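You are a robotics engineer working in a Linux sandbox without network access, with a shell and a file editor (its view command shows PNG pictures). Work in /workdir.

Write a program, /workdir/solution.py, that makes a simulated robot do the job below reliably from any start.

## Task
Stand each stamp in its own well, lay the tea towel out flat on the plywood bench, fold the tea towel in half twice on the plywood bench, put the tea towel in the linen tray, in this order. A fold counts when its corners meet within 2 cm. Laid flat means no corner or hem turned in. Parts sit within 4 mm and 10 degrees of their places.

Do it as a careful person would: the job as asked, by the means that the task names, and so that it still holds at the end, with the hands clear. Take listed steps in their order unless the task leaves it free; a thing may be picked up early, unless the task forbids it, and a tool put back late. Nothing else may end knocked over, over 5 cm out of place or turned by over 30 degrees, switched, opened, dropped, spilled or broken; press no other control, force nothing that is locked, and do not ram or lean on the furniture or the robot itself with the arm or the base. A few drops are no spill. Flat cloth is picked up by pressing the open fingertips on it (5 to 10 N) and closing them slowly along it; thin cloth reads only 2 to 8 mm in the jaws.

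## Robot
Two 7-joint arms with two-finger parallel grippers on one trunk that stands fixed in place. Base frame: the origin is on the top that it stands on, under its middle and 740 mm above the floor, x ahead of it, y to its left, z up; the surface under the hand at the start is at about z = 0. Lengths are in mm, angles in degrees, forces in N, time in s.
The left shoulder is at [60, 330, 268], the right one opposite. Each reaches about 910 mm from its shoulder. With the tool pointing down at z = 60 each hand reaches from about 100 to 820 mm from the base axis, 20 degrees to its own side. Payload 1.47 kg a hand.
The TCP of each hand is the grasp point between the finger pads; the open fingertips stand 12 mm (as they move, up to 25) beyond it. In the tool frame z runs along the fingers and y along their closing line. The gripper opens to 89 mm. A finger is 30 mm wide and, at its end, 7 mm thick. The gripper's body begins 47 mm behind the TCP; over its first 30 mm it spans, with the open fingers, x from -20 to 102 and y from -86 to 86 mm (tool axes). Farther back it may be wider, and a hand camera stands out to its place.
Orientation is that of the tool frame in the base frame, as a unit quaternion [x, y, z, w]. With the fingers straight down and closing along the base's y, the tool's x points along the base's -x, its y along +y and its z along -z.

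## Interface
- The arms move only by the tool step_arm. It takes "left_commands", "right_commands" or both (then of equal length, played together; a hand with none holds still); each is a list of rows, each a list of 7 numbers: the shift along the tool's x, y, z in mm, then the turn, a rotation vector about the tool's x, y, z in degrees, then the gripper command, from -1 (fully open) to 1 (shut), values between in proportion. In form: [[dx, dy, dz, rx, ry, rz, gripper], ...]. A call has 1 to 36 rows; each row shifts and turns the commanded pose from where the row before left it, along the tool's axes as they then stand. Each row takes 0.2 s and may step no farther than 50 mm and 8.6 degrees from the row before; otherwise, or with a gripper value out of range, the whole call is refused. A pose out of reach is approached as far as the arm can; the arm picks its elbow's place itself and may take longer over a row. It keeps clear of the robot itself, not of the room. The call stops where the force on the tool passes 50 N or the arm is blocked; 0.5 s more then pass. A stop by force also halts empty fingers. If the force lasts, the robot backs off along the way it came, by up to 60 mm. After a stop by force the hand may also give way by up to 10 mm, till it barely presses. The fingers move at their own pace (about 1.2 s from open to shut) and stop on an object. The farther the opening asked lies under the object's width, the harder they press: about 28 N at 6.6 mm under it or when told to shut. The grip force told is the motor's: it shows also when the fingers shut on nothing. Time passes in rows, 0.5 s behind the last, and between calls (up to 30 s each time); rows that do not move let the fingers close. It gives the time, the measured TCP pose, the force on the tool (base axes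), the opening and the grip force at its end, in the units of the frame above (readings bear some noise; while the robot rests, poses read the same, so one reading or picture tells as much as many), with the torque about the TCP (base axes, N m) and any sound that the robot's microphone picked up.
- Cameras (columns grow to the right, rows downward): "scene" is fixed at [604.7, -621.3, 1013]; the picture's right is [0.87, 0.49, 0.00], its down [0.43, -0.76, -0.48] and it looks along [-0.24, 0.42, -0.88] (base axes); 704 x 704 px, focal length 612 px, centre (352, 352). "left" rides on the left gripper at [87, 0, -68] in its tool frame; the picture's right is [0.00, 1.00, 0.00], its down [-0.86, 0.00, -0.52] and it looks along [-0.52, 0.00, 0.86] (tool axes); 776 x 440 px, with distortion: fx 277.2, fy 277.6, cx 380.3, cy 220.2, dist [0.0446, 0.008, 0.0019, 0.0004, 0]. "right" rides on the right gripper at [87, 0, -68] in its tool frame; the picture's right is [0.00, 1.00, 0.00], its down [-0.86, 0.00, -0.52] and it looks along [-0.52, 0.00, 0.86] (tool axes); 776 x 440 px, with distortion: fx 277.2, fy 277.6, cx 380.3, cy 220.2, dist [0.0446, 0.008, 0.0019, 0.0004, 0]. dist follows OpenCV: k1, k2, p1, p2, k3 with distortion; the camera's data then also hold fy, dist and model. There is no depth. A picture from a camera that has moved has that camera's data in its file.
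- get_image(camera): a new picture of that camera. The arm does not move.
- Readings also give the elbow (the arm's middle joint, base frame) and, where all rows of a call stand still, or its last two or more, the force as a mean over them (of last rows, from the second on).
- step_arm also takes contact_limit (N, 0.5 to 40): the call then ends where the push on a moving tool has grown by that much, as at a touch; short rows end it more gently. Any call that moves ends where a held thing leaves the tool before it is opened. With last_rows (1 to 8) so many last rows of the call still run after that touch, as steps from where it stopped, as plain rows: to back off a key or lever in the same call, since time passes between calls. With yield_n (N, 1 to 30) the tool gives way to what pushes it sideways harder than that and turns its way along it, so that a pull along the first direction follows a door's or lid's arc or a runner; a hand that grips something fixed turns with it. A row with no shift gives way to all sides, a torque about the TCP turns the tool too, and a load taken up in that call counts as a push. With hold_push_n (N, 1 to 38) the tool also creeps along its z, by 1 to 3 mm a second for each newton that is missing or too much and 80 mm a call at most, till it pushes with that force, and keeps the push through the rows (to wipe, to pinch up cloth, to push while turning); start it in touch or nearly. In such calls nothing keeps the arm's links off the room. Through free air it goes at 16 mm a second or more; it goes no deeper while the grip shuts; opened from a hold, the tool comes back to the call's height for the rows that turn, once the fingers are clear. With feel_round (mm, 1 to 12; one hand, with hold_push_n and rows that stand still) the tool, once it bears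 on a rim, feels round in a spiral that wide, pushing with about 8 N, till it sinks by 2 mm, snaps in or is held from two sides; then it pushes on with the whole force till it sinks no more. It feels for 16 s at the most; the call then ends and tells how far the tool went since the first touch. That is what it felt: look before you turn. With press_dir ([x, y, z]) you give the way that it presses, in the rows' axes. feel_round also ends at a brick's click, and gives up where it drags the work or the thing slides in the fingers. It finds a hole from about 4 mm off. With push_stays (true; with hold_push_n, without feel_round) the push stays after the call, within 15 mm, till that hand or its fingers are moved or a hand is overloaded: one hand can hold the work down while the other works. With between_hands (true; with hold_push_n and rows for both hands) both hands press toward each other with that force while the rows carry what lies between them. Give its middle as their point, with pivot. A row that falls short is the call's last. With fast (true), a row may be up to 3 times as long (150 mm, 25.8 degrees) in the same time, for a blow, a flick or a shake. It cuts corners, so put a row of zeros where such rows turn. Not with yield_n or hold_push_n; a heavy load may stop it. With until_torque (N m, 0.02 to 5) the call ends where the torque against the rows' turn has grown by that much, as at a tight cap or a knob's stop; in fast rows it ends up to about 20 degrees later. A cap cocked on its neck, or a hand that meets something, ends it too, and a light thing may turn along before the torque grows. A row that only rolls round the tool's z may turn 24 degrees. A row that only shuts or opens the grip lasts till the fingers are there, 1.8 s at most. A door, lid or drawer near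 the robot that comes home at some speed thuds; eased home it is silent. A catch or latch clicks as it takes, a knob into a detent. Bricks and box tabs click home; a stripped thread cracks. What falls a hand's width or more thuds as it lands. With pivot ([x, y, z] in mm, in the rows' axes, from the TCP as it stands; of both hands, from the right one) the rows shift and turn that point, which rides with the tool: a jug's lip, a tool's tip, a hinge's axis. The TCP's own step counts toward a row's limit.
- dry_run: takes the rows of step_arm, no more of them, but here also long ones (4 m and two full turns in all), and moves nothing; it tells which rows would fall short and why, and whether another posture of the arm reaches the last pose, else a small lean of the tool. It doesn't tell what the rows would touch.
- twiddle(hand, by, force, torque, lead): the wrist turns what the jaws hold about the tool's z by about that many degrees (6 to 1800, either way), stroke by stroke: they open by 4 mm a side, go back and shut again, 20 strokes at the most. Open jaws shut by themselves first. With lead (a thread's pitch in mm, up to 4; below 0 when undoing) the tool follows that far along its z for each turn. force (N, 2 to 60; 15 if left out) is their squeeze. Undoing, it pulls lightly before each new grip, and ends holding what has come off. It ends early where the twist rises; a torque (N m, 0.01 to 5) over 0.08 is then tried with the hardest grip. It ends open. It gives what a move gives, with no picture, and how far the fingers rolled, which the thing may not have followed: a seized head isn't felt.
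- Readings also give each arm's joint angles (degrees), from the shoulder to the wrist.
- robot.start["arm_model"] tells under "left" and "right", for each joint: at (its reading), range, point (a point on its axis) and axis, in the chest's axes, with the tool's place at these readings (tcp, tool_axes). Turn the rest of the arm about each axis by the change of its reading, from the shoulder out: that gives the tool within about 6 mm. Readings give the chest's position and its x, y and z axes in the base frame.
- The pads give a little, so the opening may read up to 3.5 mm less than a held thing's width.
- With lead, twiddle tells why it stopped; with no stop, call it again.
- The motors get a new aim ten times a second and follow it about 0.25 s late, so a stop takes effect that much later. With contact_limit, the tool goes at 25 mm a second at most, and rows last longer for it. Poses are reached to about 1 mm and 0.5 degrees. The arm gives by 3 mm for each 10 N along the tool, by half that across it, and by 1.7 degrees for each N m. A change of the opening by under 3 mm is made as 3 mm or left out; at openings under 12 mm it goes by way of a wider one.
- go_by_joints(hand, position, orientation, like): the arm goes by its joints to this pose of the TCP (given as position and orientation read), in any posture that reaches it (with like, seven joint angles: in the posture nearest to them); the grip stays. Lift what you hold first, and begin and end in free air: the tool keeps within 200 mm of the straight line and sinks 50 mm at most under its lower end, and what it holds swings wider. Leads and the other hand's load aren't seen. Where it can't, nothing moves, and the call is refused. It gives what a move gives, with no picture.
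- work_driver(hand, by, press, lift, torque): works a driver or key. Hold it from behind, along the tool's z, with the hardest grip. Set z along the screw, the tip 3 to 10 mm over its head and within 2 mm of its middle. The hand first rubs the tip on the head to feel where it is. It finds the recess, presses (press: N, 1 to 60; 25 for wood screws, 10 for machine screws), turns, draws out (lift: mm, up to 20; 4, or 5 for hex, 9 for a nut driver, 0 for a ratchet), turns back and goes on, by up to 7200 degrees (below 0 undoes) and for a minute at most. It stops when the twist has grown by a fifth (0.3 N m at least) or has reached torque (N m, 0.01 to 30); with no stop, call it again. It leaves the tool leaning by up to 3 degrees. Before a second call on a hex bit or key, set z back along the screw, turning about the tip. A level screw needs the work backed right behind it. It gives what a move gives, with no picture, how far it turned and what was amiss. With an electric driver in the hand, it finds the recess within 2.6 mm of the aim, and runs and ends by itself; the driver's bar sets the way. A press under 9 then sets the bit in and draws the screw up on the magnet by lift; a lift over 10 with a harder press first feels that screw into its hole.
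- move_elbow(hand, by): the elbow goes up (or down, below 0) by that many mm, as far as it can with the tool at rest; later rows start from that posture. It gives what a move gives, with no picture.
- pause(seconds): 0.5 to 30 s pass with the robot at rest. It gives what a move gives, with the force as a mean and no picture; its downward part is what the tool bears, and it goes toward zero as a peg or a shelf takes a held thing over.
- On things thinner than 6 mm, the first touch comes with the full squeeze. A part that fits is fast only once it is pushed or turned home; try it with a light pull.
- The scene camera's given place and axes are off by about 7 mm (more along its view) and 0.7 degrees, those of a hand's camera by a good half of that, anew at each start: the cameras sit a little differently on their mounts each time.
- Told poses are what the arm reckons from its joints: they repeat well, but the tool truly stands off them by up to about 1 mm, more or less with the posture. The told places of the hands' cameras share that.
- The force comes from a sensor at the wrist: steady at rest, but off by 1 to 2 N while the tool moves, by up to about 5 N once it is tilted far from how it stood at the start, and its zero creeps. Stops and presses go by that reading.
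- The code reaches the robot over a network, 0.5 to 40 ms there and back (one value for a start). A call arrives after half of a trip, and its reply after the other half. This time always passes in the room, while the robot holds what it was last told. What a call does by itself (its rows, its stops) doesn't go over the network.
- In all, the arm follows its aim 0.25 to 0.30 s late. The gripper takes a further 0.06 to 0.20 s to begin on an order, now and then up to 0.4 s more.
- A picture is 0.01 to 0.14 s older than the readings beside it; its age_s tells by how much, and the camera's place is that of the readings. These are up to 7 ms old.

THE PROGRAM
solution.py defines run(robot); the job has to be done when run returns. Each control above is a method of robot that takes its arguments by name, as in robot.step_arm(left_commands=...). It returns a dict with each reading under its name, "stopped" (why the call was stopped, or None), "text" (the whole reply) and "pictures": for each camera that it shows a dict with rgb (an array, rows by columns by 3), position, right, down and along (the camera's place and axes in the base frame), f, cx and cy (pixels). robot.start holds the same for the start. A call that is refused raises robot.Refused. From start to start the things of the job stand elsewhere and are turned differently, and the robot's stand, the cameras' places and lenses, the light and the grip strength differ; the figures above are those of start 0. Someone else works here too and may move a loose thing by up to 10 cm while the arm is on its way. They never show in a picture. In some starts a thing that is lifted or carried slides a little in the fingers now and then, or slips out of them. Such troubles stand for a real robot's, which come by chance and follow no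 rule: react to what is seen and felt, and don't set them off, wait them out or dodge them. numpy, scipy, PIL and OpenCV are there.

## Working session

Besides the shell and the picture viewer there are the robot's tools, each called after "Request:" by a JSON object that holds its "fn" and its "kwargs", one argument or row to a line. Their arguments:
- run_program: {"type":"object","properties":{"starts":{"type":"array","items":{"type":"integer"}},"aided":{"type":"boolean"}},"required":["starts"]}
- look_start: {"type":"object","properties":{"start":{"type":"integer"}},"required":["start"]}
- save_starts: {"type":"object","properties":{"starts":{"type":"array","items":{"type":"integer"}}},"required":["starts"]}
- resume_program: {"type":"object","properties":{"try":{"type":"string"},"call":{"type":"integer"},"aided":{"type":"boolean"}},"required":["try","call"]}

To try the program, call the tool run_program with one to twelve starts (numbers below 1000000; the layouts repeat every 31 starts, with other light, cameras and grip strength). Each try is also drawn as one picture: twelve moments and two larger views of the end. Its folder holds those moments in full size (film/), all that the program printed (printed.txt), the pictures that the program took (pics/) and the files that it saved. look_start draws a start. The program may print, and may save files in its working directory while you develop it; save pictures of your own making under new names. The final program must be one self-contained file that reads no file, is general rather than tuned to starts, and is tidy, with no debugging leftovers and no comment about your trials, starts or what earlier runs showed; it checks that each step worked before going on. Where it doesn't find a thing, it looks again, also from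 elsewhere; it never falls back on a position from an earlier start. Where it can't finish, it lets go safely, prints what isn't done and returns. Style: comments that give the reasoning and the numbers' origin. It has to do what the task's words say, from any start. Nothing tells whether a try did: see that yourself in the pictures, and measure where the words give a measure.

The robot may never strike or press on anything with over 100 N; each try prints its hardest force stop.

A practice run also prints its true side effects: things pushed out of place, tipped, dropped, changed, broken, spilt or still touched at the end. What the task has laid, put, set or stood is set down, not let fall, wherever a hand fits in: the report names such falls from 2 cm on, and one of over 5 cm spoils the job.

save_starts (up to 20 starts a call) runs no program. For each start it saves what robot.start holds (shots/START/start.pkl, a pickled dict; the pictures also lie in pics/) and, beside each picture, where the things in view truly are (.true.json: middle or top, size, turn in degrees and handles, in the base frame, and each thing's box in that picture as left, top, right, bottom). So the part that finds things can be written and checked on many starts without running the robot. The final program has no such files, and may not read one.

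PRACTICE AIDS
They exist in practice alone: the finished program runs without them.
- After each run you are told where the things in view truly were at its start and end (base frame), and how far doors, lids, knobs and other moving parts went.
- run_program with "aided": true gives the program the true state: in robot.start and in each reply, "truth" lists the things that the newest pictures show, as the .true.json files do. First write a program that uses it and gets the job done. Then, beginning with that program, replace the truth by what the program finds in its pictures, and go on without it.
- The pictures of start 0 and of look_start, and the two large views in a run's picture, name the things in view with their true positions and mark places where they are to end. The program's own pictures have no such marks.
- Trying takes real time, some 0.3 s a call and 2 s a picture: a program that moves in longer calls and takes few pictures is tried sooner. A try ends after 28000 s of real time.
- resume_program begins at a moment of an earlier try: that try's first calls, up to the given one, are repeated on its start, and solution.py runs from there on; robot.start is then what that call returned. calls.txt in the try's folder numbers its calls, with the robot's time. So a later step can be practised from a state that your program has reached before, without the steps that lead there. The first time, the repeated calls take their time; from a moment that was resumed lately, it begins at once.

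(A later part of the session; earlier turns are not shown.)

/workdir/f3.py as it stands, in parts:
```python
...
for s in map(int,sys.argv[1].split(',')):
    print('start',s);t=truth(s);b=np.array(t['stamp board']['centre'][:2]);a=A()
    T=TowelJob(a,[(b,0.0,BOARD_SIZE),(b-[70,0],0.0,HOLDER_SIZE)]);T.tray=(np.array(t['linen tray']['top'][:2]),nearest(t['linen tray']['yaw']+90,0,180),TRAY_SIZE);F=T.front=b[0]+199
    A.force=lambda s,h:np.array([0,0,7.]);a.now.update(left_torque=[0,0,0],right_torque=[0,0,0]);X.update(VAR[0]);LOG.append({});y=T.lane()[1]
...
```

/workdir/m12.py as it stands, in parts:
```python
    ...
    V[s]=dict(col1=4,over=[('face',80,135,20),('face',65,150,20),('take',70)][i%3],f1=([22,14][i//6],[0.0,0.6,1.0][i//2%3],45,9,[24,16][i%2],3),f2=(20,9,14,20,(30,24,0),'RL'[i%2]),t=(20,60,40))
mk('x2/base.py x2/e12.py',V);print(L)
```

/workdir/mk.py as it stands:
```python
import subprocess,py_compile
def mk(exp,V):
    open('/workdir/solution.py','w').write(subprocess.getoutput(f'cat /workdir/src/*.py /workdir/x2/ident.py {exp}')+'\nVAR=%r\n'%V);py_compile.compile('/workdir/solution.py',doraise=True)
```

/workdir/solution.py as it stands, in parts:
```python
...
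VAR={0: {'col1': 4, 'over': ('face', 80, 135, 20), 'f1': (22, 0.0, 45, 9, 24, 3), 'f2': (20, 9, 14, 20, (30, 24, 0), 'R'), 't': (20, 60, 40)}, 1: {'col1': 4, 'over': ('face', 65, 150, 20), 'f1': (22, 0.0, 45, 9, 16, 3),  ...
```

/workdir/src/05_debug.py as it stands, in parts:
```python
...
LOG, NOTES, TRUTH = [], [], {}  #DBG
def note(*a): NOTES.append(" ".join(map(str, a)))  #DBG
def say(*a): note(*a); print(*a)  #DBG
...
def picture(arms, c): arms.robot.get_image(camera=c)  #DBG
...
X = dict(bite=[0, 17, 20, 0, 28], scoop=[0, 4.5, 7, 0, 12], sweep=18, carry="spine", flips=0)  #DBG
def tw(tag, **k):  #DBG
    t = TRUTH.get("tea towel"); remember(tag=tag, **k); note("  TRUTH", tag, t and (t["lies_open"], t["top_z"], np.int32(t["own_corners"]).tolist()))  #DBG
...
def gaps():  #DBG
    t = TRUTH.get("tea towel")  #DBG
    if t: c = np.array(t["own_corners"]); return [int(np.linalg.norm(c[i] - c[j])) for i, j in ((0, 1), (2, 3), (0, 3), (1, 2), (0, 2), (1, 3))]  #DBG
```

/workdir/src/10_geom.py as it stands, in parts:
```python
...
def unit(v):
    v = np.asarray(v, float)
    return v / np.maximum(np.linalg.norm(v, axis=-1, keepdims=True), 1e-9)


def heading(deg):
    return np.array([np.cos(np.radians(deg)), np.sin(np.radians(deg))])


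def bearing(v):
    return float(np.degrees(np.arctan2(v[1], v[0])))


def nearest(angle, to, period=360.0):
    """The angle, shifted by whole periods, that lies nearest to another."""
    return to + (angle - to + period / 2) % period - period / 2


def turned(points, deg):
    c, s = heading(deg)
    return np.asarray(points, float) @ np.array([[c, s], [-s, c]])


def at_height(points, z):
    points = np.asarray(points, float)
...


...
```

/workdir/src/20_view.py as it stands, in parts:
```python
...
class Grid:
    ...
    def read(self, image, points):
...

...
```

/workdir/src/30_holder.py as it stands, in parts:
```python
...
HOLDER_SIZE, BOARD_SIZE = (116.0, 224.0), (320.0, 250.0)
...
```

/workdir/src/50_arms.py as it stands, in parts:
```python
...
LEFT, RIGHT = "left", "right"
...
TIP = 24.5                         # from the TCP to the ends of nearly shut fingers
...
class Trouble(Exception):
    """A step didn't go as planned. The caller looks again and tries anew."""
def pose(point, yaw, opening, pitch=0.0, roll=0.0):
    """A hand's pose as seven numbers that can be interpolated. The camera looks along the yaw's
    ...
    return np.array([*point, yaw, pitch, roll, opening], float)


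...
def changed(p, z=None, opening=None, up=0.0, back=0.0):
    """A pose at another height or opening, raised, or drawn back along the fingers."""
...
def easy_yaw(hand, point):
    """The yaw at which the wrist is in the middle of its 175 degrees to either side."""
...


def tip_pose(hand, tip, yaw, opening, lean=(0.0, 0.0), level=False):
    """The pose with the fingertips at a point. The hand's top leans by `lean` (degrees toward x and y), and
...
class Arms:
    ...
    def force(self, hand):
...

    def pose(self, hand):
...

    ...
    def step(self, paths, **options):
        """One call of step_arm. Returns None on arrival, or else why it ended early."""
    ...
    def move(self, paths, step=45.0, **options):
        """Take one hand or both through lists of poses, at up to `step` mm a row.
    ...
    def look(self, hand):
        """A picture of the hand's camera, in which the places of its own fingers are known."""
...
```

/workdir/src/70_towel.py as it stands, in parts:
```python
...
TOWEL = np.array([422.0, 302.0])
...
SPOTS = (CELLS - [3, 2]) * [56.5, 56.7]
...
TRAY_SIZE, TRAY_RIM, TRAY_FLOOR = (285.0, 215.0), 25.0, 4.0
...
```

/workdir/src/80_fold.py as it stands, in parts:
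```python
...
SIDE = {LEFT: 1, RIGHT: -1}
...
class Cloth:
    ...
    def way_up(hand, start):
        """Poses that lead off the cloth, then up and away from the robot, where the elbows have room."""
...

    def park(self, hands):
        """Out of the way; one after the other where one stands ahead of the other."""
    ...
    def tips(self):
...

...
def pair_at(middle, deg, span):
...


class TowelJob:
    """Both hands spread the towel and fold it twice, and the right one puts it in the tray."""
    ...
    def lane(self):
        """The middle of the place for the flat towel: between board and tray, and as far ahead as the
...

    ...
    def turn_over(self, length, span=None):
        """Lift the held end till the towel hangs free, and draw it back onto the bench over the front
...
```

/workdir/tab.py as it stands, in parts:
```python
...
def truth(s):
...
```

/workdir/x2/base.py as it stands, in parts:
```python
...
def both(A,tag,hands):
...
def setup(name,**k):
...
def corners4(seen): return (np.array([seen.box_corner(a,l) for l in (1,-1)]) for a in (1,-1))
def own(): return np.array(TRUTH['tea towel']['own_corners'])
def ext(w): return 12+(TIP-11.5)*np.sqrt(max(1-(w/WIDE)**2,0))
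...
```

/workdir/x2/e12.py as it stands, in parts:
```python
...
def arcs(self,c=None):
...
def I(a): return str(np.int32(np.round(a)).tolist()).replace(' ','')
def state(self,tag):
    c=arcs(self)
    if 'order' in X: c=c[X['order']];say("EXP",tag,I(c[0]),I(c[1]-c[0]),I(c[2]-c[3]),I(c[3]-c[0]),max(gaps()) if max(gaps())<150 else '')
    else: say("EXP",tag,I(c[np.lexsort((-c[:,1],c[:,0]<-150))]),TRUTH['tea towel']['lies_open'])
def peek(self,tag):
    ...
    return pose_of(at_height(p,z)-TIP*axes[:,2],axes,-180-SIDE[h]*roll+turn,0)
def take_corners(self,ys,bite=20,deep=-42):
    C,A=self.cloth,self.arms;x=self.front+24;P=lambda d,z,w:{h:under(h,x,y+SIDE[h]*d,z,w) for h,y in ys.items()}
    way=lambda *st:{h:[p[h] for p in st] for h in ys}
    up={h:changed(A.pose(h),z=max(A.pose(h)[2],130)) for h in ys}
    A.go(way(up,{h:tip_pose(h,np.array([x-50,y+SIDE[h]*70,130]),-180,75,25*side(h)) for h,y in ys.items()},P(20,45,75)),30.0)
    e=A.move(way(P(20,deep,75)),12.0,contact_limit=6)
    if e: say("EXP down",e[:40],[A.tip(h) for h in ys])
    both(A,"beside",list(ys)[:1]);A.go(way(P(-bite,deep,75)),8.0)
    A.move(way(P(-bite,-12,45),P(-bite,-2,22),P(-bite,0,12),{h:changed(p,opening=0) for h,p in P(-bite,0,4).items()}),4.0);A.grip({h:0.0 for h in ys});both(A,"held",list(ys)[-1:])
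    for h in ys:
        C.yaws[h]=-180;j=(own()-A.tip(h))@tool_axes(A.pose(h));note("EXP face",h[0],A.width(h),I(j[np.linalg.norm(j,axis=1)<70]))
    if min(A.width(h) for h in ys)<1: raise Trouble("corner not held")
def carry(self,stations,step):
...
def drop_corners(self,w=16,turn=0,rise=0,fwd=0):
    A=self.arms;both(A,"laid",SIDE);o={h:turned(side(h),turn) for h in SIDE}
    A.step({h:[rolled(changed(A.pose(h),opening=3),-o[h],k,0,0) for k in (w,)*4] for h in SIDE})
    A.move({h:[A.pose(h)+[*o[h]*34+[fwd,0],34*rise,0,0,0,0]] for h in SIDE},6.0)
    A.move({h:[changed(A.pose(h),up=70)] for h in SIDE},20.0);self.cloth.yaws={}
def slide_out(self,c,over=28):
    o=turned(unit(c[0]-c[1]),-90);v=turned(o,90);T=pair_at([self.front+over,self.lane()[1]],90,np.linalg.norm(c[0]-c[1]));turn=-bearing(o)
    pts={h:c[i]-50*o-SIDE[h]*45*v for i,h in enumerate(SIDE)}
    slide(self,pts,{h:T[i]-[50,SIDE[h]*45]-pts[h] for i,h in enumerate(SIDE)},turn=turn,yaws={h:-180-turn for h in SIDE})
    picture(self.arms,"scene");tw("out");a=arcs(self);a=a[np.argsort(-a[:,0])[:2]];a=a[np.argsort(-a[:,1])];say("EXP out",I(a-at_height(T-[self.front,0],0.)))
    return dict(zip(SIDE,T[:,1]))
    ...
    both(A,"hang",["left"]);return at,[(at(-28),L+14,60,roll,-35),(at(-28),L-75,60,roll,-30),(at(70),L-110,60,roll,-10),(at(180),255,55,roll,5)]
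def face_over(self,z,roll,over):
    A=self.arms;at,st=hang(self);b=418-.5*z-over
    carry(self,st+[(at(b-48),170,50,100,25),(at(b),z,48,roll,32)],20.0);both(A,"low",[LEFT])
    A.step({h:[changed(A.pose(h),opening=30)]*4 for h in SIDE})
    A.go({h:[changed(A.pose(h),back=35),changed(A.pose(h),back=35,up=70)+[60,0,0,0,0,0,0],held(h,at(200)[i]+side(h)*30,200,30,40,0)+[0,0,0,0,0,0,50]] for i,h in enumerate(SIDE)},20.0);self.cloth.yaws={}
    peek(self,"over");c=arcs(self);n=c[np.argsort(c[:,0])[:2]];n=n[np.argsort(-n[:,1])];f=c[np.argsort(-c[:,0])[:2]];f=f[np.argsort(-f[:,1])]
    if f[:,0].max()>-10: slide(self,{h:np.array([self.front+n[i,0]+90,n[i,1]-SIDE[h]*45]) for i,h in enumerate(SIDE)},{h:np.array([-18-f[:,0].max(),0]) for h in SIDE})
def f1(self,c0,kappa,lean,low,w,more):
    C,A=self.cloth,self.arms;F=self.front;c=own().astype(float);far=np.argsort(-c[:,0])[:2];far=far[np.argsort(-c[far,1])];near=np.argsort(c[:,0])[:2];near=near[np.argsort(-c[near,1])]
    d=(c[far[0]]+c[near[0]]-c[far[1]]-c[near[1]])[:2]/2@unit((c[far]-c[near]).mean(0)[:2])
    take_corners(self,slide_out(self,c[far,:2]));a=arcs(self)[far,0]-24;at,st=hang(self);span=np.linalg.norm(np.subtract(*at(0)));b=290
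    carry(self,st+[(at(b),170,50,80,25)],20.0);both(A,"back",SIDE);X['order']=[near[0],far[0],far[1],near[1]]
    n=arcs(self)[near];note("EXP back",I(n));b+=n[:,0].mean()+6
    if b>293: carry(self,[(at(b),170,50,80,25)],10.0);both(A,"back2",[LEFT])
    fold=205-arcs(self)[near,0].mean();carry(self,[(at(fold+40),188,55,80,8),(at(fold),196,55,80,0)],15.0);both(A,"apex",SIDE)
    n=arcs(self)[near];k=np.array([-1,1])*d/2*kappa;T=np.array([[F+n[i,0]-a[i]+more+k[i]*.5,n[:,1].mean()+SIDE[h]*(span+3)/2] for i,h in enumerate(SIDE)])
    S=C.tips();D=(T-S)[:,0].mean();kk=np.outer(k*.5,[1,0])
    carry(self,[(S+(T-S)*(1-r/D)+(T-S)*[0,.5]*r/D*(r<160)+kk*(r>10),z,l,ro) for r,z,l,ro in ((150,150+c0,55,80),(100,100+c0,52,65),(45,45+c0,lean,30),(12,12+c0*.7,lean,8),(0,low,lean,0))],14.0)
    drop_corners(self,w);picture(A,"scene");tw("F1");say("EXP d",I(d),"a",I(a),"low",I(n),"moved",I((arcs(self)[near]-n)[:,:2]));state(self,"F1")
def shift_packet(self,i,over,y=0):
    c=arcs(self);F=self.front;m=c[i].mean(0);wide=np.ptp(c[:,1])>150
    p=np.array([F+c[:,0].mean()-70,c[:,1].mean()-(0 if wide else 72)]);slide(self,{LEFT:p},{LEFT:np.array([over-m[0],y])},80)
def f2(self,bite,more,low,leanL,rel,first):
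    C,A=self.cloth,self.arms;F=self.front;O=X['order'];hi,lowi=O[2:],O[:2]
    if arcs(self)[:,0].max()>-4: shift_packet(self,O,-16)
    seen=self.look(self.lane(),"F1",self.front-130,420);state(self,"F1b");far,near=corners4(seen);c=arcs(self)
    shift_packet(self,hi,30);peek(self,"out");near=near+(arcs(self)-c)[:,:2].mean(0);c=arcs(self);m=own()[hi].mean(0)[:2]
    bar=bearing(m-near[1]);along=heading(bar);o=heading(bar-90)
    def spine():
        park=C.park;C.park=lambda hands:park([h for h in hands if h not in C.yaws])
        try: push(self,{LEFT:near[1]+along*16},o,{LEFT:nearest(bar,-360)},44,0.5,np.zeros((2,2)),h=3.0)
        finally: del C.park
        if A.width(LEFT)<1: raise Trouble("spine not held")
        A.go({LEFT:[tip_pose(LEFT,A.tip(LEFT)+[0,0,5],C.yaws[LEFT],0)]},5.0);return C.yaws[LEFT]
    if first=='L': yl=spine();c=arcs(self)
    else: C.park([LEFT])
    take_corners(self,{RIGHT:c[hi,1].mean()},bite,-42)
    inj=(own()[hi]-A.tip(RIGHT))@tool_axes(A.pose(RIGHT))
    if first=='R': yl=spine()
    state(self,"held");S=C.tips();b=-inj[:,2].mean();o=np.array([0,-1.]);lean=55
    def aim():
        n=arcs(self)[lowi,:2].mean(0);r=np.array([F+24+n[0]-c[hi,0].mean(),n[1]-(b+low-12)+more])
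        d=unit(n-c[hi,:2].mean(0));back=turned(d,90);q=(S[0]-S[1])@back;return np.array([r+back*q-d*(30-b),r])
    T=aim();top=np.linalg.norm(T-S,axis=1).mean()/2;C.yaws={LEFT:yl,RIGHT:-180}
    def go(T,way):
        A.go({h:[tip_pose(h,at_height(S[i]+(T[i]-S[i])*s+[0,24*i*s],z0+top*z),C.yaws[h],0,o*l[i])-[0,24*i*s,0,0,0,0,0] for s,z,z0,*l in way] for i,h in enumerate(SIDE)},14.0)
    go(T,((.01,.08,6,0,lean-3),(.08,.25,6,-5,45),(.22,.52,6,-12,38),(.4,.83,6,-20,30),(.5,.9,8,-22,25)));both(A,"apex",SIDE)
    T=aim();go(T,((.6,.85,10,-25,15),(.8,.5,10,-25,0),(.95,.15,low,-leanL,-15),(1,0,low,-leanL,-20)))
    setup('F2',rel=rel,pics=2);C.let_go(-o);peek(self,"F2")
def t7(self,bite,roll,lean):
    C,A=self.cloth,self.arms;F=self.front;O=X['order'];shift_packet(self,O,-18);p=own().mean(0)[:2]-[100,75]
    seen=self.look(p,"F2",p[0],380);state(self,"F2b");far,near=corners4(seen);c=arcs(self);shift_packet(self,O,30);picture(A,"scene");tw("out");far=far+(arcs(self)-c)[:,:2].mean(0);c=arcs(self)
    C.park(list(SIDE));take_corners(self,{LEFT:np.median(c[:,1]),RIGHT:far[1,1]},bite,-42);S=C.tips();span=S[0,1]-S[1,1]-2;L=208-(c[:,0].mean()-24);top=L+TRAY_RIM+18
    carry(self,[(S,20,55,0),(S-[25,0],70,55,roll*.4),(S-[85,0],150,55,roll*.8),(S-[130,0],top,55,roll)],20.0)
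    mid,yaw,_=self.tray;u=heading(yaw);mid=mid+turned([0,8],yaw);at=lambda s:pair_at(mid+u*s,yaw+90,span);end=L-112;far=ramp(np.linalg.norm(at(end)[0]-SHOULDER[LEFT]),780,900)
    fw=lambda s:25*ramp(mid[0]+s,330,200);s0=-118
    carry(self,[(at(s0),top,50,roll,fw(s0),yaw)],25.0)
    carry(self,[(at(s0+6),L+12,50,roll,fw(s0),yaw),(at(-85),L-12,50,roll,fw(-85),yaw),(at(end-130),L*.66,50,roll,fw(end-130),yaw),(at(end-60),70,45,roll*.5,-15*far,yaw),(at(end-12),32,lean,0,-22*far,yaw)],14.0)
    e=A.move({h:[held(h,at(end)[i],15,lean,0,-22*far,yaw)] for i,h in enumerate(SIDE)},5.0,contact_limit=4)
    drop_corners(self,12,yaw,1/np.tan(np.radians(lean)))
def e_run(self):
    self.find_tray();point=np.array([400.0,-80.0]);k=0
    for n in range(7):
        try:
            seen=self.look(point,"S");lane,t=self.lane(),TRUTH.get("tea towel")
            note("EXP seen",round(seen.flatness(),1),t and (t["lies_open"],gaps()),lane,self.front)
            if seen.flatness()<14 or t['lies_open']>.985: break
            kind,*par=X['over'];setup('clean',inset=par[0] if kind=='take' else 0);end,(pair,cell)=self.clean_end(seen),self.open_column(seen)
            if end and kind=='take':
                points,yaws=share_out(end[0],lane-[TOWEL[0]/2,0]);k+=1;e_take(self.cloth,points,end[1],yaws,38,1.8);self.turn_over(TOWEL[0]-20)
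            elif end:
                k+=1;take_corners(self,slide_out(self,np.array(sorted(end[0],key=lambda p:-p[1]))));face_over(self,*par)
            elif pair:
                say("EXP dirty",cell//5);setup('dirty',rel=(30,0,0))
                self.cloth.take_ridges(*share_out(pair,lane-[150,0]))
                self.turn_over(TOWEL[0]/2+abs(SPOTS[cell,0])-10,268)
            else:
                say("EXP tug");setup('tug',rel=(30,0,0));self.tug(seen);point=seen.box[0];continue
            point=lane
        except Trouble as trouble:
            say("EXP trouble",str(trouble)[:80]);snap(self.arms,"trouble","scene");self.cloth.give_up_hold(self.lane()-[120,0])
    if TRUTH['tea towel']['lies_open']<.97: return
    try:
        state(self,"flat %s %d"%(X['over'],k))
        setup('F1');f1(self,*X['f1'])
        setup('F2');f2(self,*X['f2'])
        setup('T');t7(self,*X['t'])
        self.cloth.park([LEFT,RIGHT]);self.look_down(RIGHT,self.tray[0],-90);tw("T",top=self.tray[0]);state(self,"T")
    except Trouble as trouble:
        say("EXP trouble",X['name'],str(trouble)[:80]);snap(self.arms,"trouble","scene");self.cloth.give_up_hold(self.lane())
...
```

View /workdir/v/a.jpg

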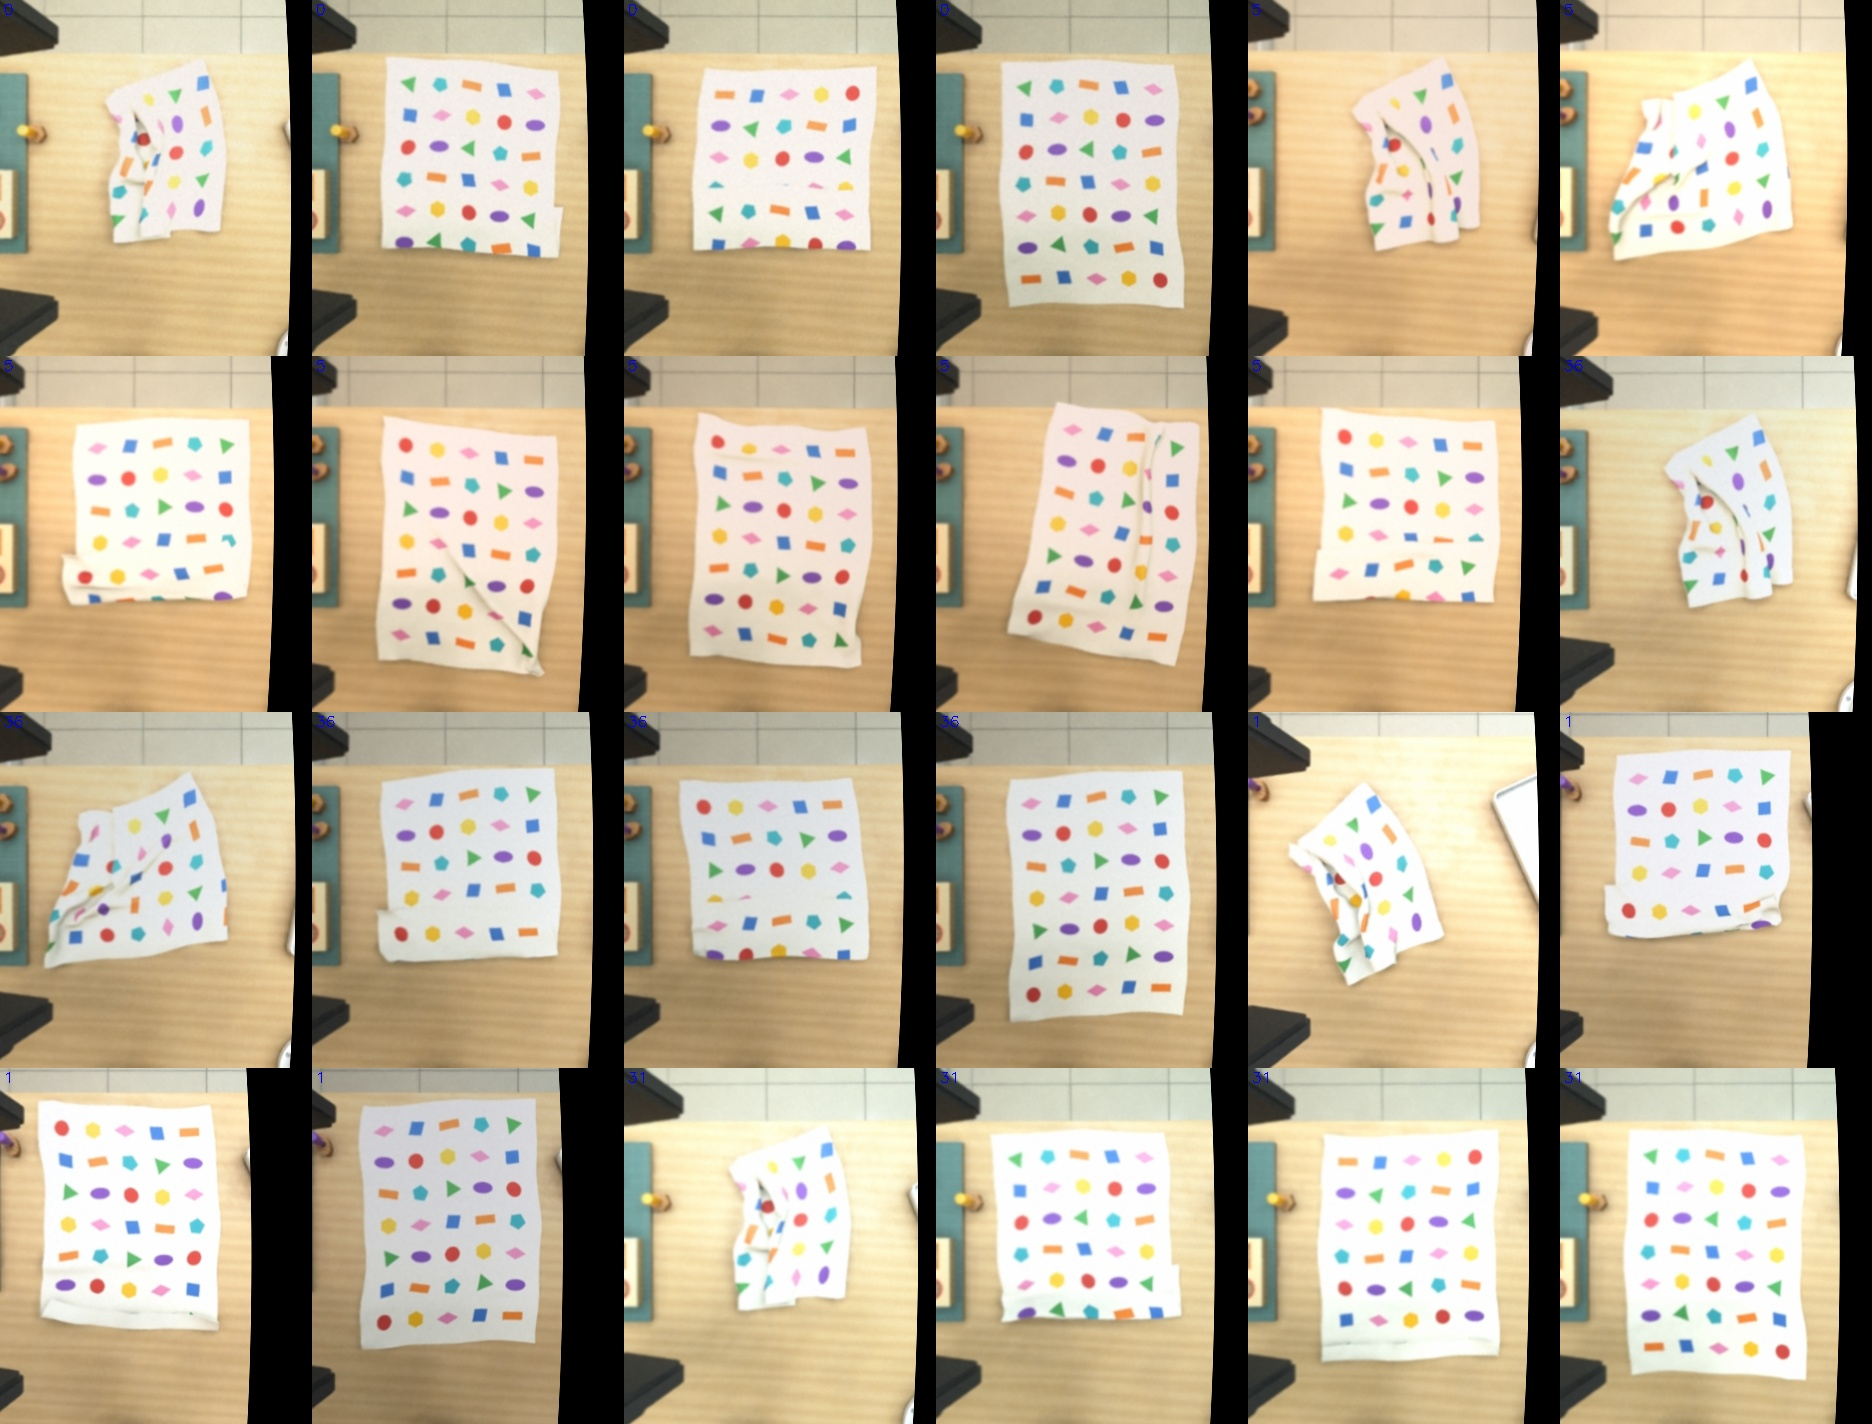

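```bash
cd /workdir && python - <<'E'
s=open('x2/e12.py').read()
a=s.index('def shift_packet');b=s.index('def t7')
new='''def shift(self,p,way,w=80,f=4):
    C,A=self.cloth,self.arms;h=LEFT;turn=way[-1][1];y0=nearest(-180,easy_yaw(h,p)-turn/2,90);P=lambda q,t:tip_pose(h,at_height(q,X['layers']*1.9+ext(w)-TIP),y0+t,w,level=True);g=P(p,0)
    C.park([RIGHT]);A.go({h:C.way_up(h,g)[::-1][(np.abs(A.pose(h)-g)[:2].max()<200)*1:]})
    A.move({h:[changed(g,up=0)]},6.0,contact_limit=f);A.step({h:[A.pose(h)]*4},hold_push_n=f);note("EXP press",A.pose(h)[2]-g[2],A.force(h));last=g
    for q,t in way:
        e=P(p+q,t);d=e-last;last=e;n=min(33,int(max(np.linalg.norm(d[:2])/6,abs(d[3])/X['rate']))+1)
        A.step({h:[A.pose(h)+d*k for k in [*np.linspace(0,1,n+1)[1:],1]]},hold_push_n=f)
    A.move({h:[changed(A.pose(h),up=35)]},10.0)
def turn_packet(self,p,turn,back):
    d=np.array([self.front-back,self.lane()[1]])-p;shift(self,p,[(d,0),(d,turn)],X['w'],X['f']);return p+d
def out_packet(self,seen,over):
    far,near=corners4(seen);mid=(far.mean(0)+near.mean(0))/2;turn=90-bearing(far[0]-far[1]);p=mid+(far.mean(0)-mid)*.35
    q=p+turned(far-p,turn);d=np.array([self.front+over,self.lane()[1]])-q.mean(0);c=arcs(self)+[self.front,0,0];shift(self,p,[(d,turn)],X['w'],X['f'])
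    picture(self.arms,"scene");tw("out");note("EXP outerr",I((arcs(self)[:,:2]+[self.front,0])-(p+turned(c[:,:2]-p,turn)+d)));return q+d,p+turned(near-p,turn)+d
def f2(self,c0,lean,low,w,more,roll):
    C,A=self.cloth,self.arms;F=self.front;O=X['order'];X['layers']=2;c=own()[O,:2]*1.;v=unit(c[0]+c[1]-c[2]-c[3]);turn=X['turn']
    p=turn_packet(self,c.mean(0)-107*turned(v,-90),turn+90-bearing(v),205);seen=self.look(p,"F1",p[0],440);state(self,"F1b")
    far,near=out_packet(self,seen,29);c=arcs(self);hi=np.argsort(-c[:,0])[:2];lowi=np.argsort(c[:,0])[:2];k=int(turn<0);ys=far[:,1].copy();ys[k]=c[hi,1].mean()
    C.park(list(SIDE));take_corners(self,dict(zip(SIDE,ys)));state(self,"held");S=C.tips();a=c[hi,0].mean()-24;span=S[0,1]-S[1,1]-3;m=S[:,1].mean();at=lambda b:pair_at([F-b,m],90,span)
    carry(self,[(S,20,55,0,0),(at(-10),60,55,30),(at(15),105,55,65),(at(40),140,55,90)],15.0);both(A,"apex",SIDE);state(self,"apex")
    n=own()[lowi,:2].mean(0);bar=bearing(near[0]-near[1]);v=heading(bar)*(1-2*k);u=turned(heading(bar),-90);t=n+u*(a-more)-v*(abs(ys[k]-S[k,1])-1.5);T=np.array([t,t-v*(span+3)])[::1-2*k]
    S=C.tips();D=(S-T)[:,0].mean();note("EXP aim",I(T),I(D),bar)
    carry(self,[(S+(T-S)*(1-r/D)+(T-S)*[0,.5]*r/D,z,l,ro) for r,z,l,ro in ((105,105+c0,52,100),(45,45+c0,lean,roll-25),(12,12+c0*.7,lean,roll-5),(0,low,lean,roll))],14.0)
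    drop_corners(self,w);peek(self,"F2");return T.mean(0)+u*72
'''
s=s[:a]+new+s[b:]
s=s.replace('''def t7(self,bite,roll,lean):
    C,A=self.cloth,self.arms;F=self.front;O=X['order'];shift_packet(self,O,-18);p=own().mean(0)[:2]-[100,75]
    seen=self.look(p,"F2",p[0],380);state(self,"F2b");far,near=corners4(seen);c=arcs(self);shift_packet(self,O,30);picture(A,"scene");tw("out");far=far+(arcs(self)-c)[:,:2].mean(0);c=arcs(self)
    C.park(list(SIDE));take_corners(self,{LEFT:np.median(c[:,1]),RIGHT:far[1,1]},bite,-42);S=C.tips();span=S[0,1]-S[1,1]-2;L=208-(c[:,0].mean()-24);top=L+TRAY_RIM+18''',
'''def t7(self,p,bite,roll,lean):
    C,A=self.cloth,self.arms;F=self.front;O=X['order'];X['layers']=4;p=turn_packet(self,p,-X['turn'],150)
    seen=self.look(p,"F2",p[0],380);state(self,"F2b");far,near=out_packet(self,seen,33);c=arcs(self)
    if max(gaps())>60: raise Trouble("bad fold")
    C.park(list(SIDE));take_corners(self,dict(zip(SIDE,far[:,1])),bite+2,-42);S=C.tips();span=S[0,1]-S[1,1]-2;L=210;top=L+TRAY_RIM+18''')
s=s.replace("setup('F2');f2(self,*X['f2'])","setup('F2');p=f2(self,*X['f2'])").replace("t7(self,*X['t'])","t7(self,p,*X['t'])")
s=s.replace("end=L-112","end=L-115")
# release along the fingers
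s=s.replace("A.move({h:[A.pose(h)+[*o[h]*34+[fwd,0],34*rise,0,0,0,0]] for h in SIDE},6.0)","A.move({h:[changed(A.pose(h),back=40)+[*o[h]*X['slant'],0,0,0,0,0]] for h in SIDE},6.0)")
s=s.replace("L=418\n","L=430\n").replace("b=418-.5*z-over","b=422-.5*z-over").replace("fold=205-","fold=214-").replace("188,55,80,8),(at(fold),196","196,55,80,8),(at(fold),204").replace("b=290\n","b=300\n").replace("if b>293","if b>303")
s=s.replace("self.turn_over(TOWEL[0]/2+abs(SPOTS[cell,0])-10,268)","self.turn_over(TOWEL[0]/2+abs(SPOTS[cell,0])+12,268)")
s=s.replace("""say("EXP",tag,I(c[0]),I(c[1]-c[0]),I(c[2]-c[3]),I(c[3]-c[0]),max(gaps()) if max(gaps())<150 else '')""","""(say if tag not in('held','apex') else note)("EXP",tag,I(c[0]),I(c[1]-c[0]),I(c[2]-c[3]),I(c[3]-c[0]),max(gaps()) if max(gaps())<150 else '')""").replace("""say("EXP out",""","""note("EXP out",""")
open('x2/e13.py','w').write(s)
E
cat > m13.py <<'E'
from mk import mk
L=[0,1,5,18,22,26,30,31,32,36,49,57];V={}
for i,s in enumerate(L):
    V[s]=dict(col1=4,over=('face',[80,90][i%2],130,20),f1=(20,[0.7,1.0][i//6],45,[13,18][i//2%2],22,0),slant=[0,12][i%2],turn=[90,-90][i//3%2],w=80,f=[4,6][i%2],rate=[4,7][i//2%2],f2=([22,30,14][i%3],45,[16,22][i//6],24,0,155),t=(20,60,40))
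mk('x2/base.py x2/e13.py',V);print(L)
E
python m13.py; cat > f4.py <<'E'
from fake import *
G['say']=lambda *a:None
for s in map(int,sys.argv[1].split(',')):
  for turn in (90,-90):
    print('start',s,turn);t=truth(s);b=np.array(t['stamp board']['centre'][:2]);a=A();tr=t['linen tray']
    T=TowelJob(a,[(b,0.0,BOARD_SIZE),(b-[70,0],0.0,HOLDER_SIZE)]);T.tray=(np.array((tr.get('top') or tr['centre'])[:2]),nearest(tr['yaw']+90,0,180),TRAY_SIZE);F=T.front=b[0]+199
    A.force=lambda s,h:np.array([0,0,7.]);a.now.update(left_torque=[0,0,0],right_torque=[0,0,0]);X.update(VAR[0],turn=turn);X.pop('order',0);LOG.append({});y=T.lane()[1];T.look=lambda *a:T.cloth.park(list(SIDE));e=107*np.sign(turn)
    def put(c): TRUTH['tea towel']=dict(own_corners=c,lies_open=1,top_z=1)
    flat=lambda o:put([[F+o,y+151,1],[F+o-440,y+151,1],[F+o-440,y-151,1],[F+o,y-151,1]])
    flat(-25)
    def tw_(tag,**k):
        if tag=='out' and X['name'] in('F1','clean'): flat(28)
        if tag=='over': flat(20)
        if tag=='back': put([[F-5,y+151,1],[F-5,y+151,1],[F-5,y-151,1],[F-5,y-151,1]])
        if tag=='out' and X['name']=='F2': put([[F+30,y+e,1],[F+30,y+e,1],[F-280,y+e,1],[F-280,y+e,1]])
        if tag=='apex' and X['name']=='F2': put([[F-200,y+e,1]]*4)
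    G['tw']=tw_;G['setup']('clean');G['take_corners'](T,G['slide_out'](T,np.array([[F-25,y+151],[F-30,y-151]])));G['face_over'](T,80,130,20);T.cloth.park(list(SIDE));flat(-18)
    G['setup']('F1');G['f1'](T,*X['f1'])
    G['corners4']=lambda s:(np.array([[F-50,y+107],[F-50,y-107]]),np.array([[F-360,y+107],[F-360,y-107]]))
    G['setup']('F2');p=G['f2'](T,*X['f2']);put([[F+30,y+151,1]]*4);G['corners4']=lambda s:(np.array([[F-42,y+80],[F-42,y-80]]),np.array([[F-257,y+80],[F-257,y-80]]))
    G['setup']('T');G['t7'](T,p,*X['t']);G['setup']('park');T.cloth.park(list(SIDE))
E
python f4.py 0,1,18,6 2>&1 | cut -c1-330
```

```text
[0, 1, 5, 18, 22, 26, 30, 31, 32, 36, 49, 57]
start 0 90
start 0 -90
start 1 90
start 1 -90
start 18 90
start 18 -90
start 6 90
start 6 -90
```

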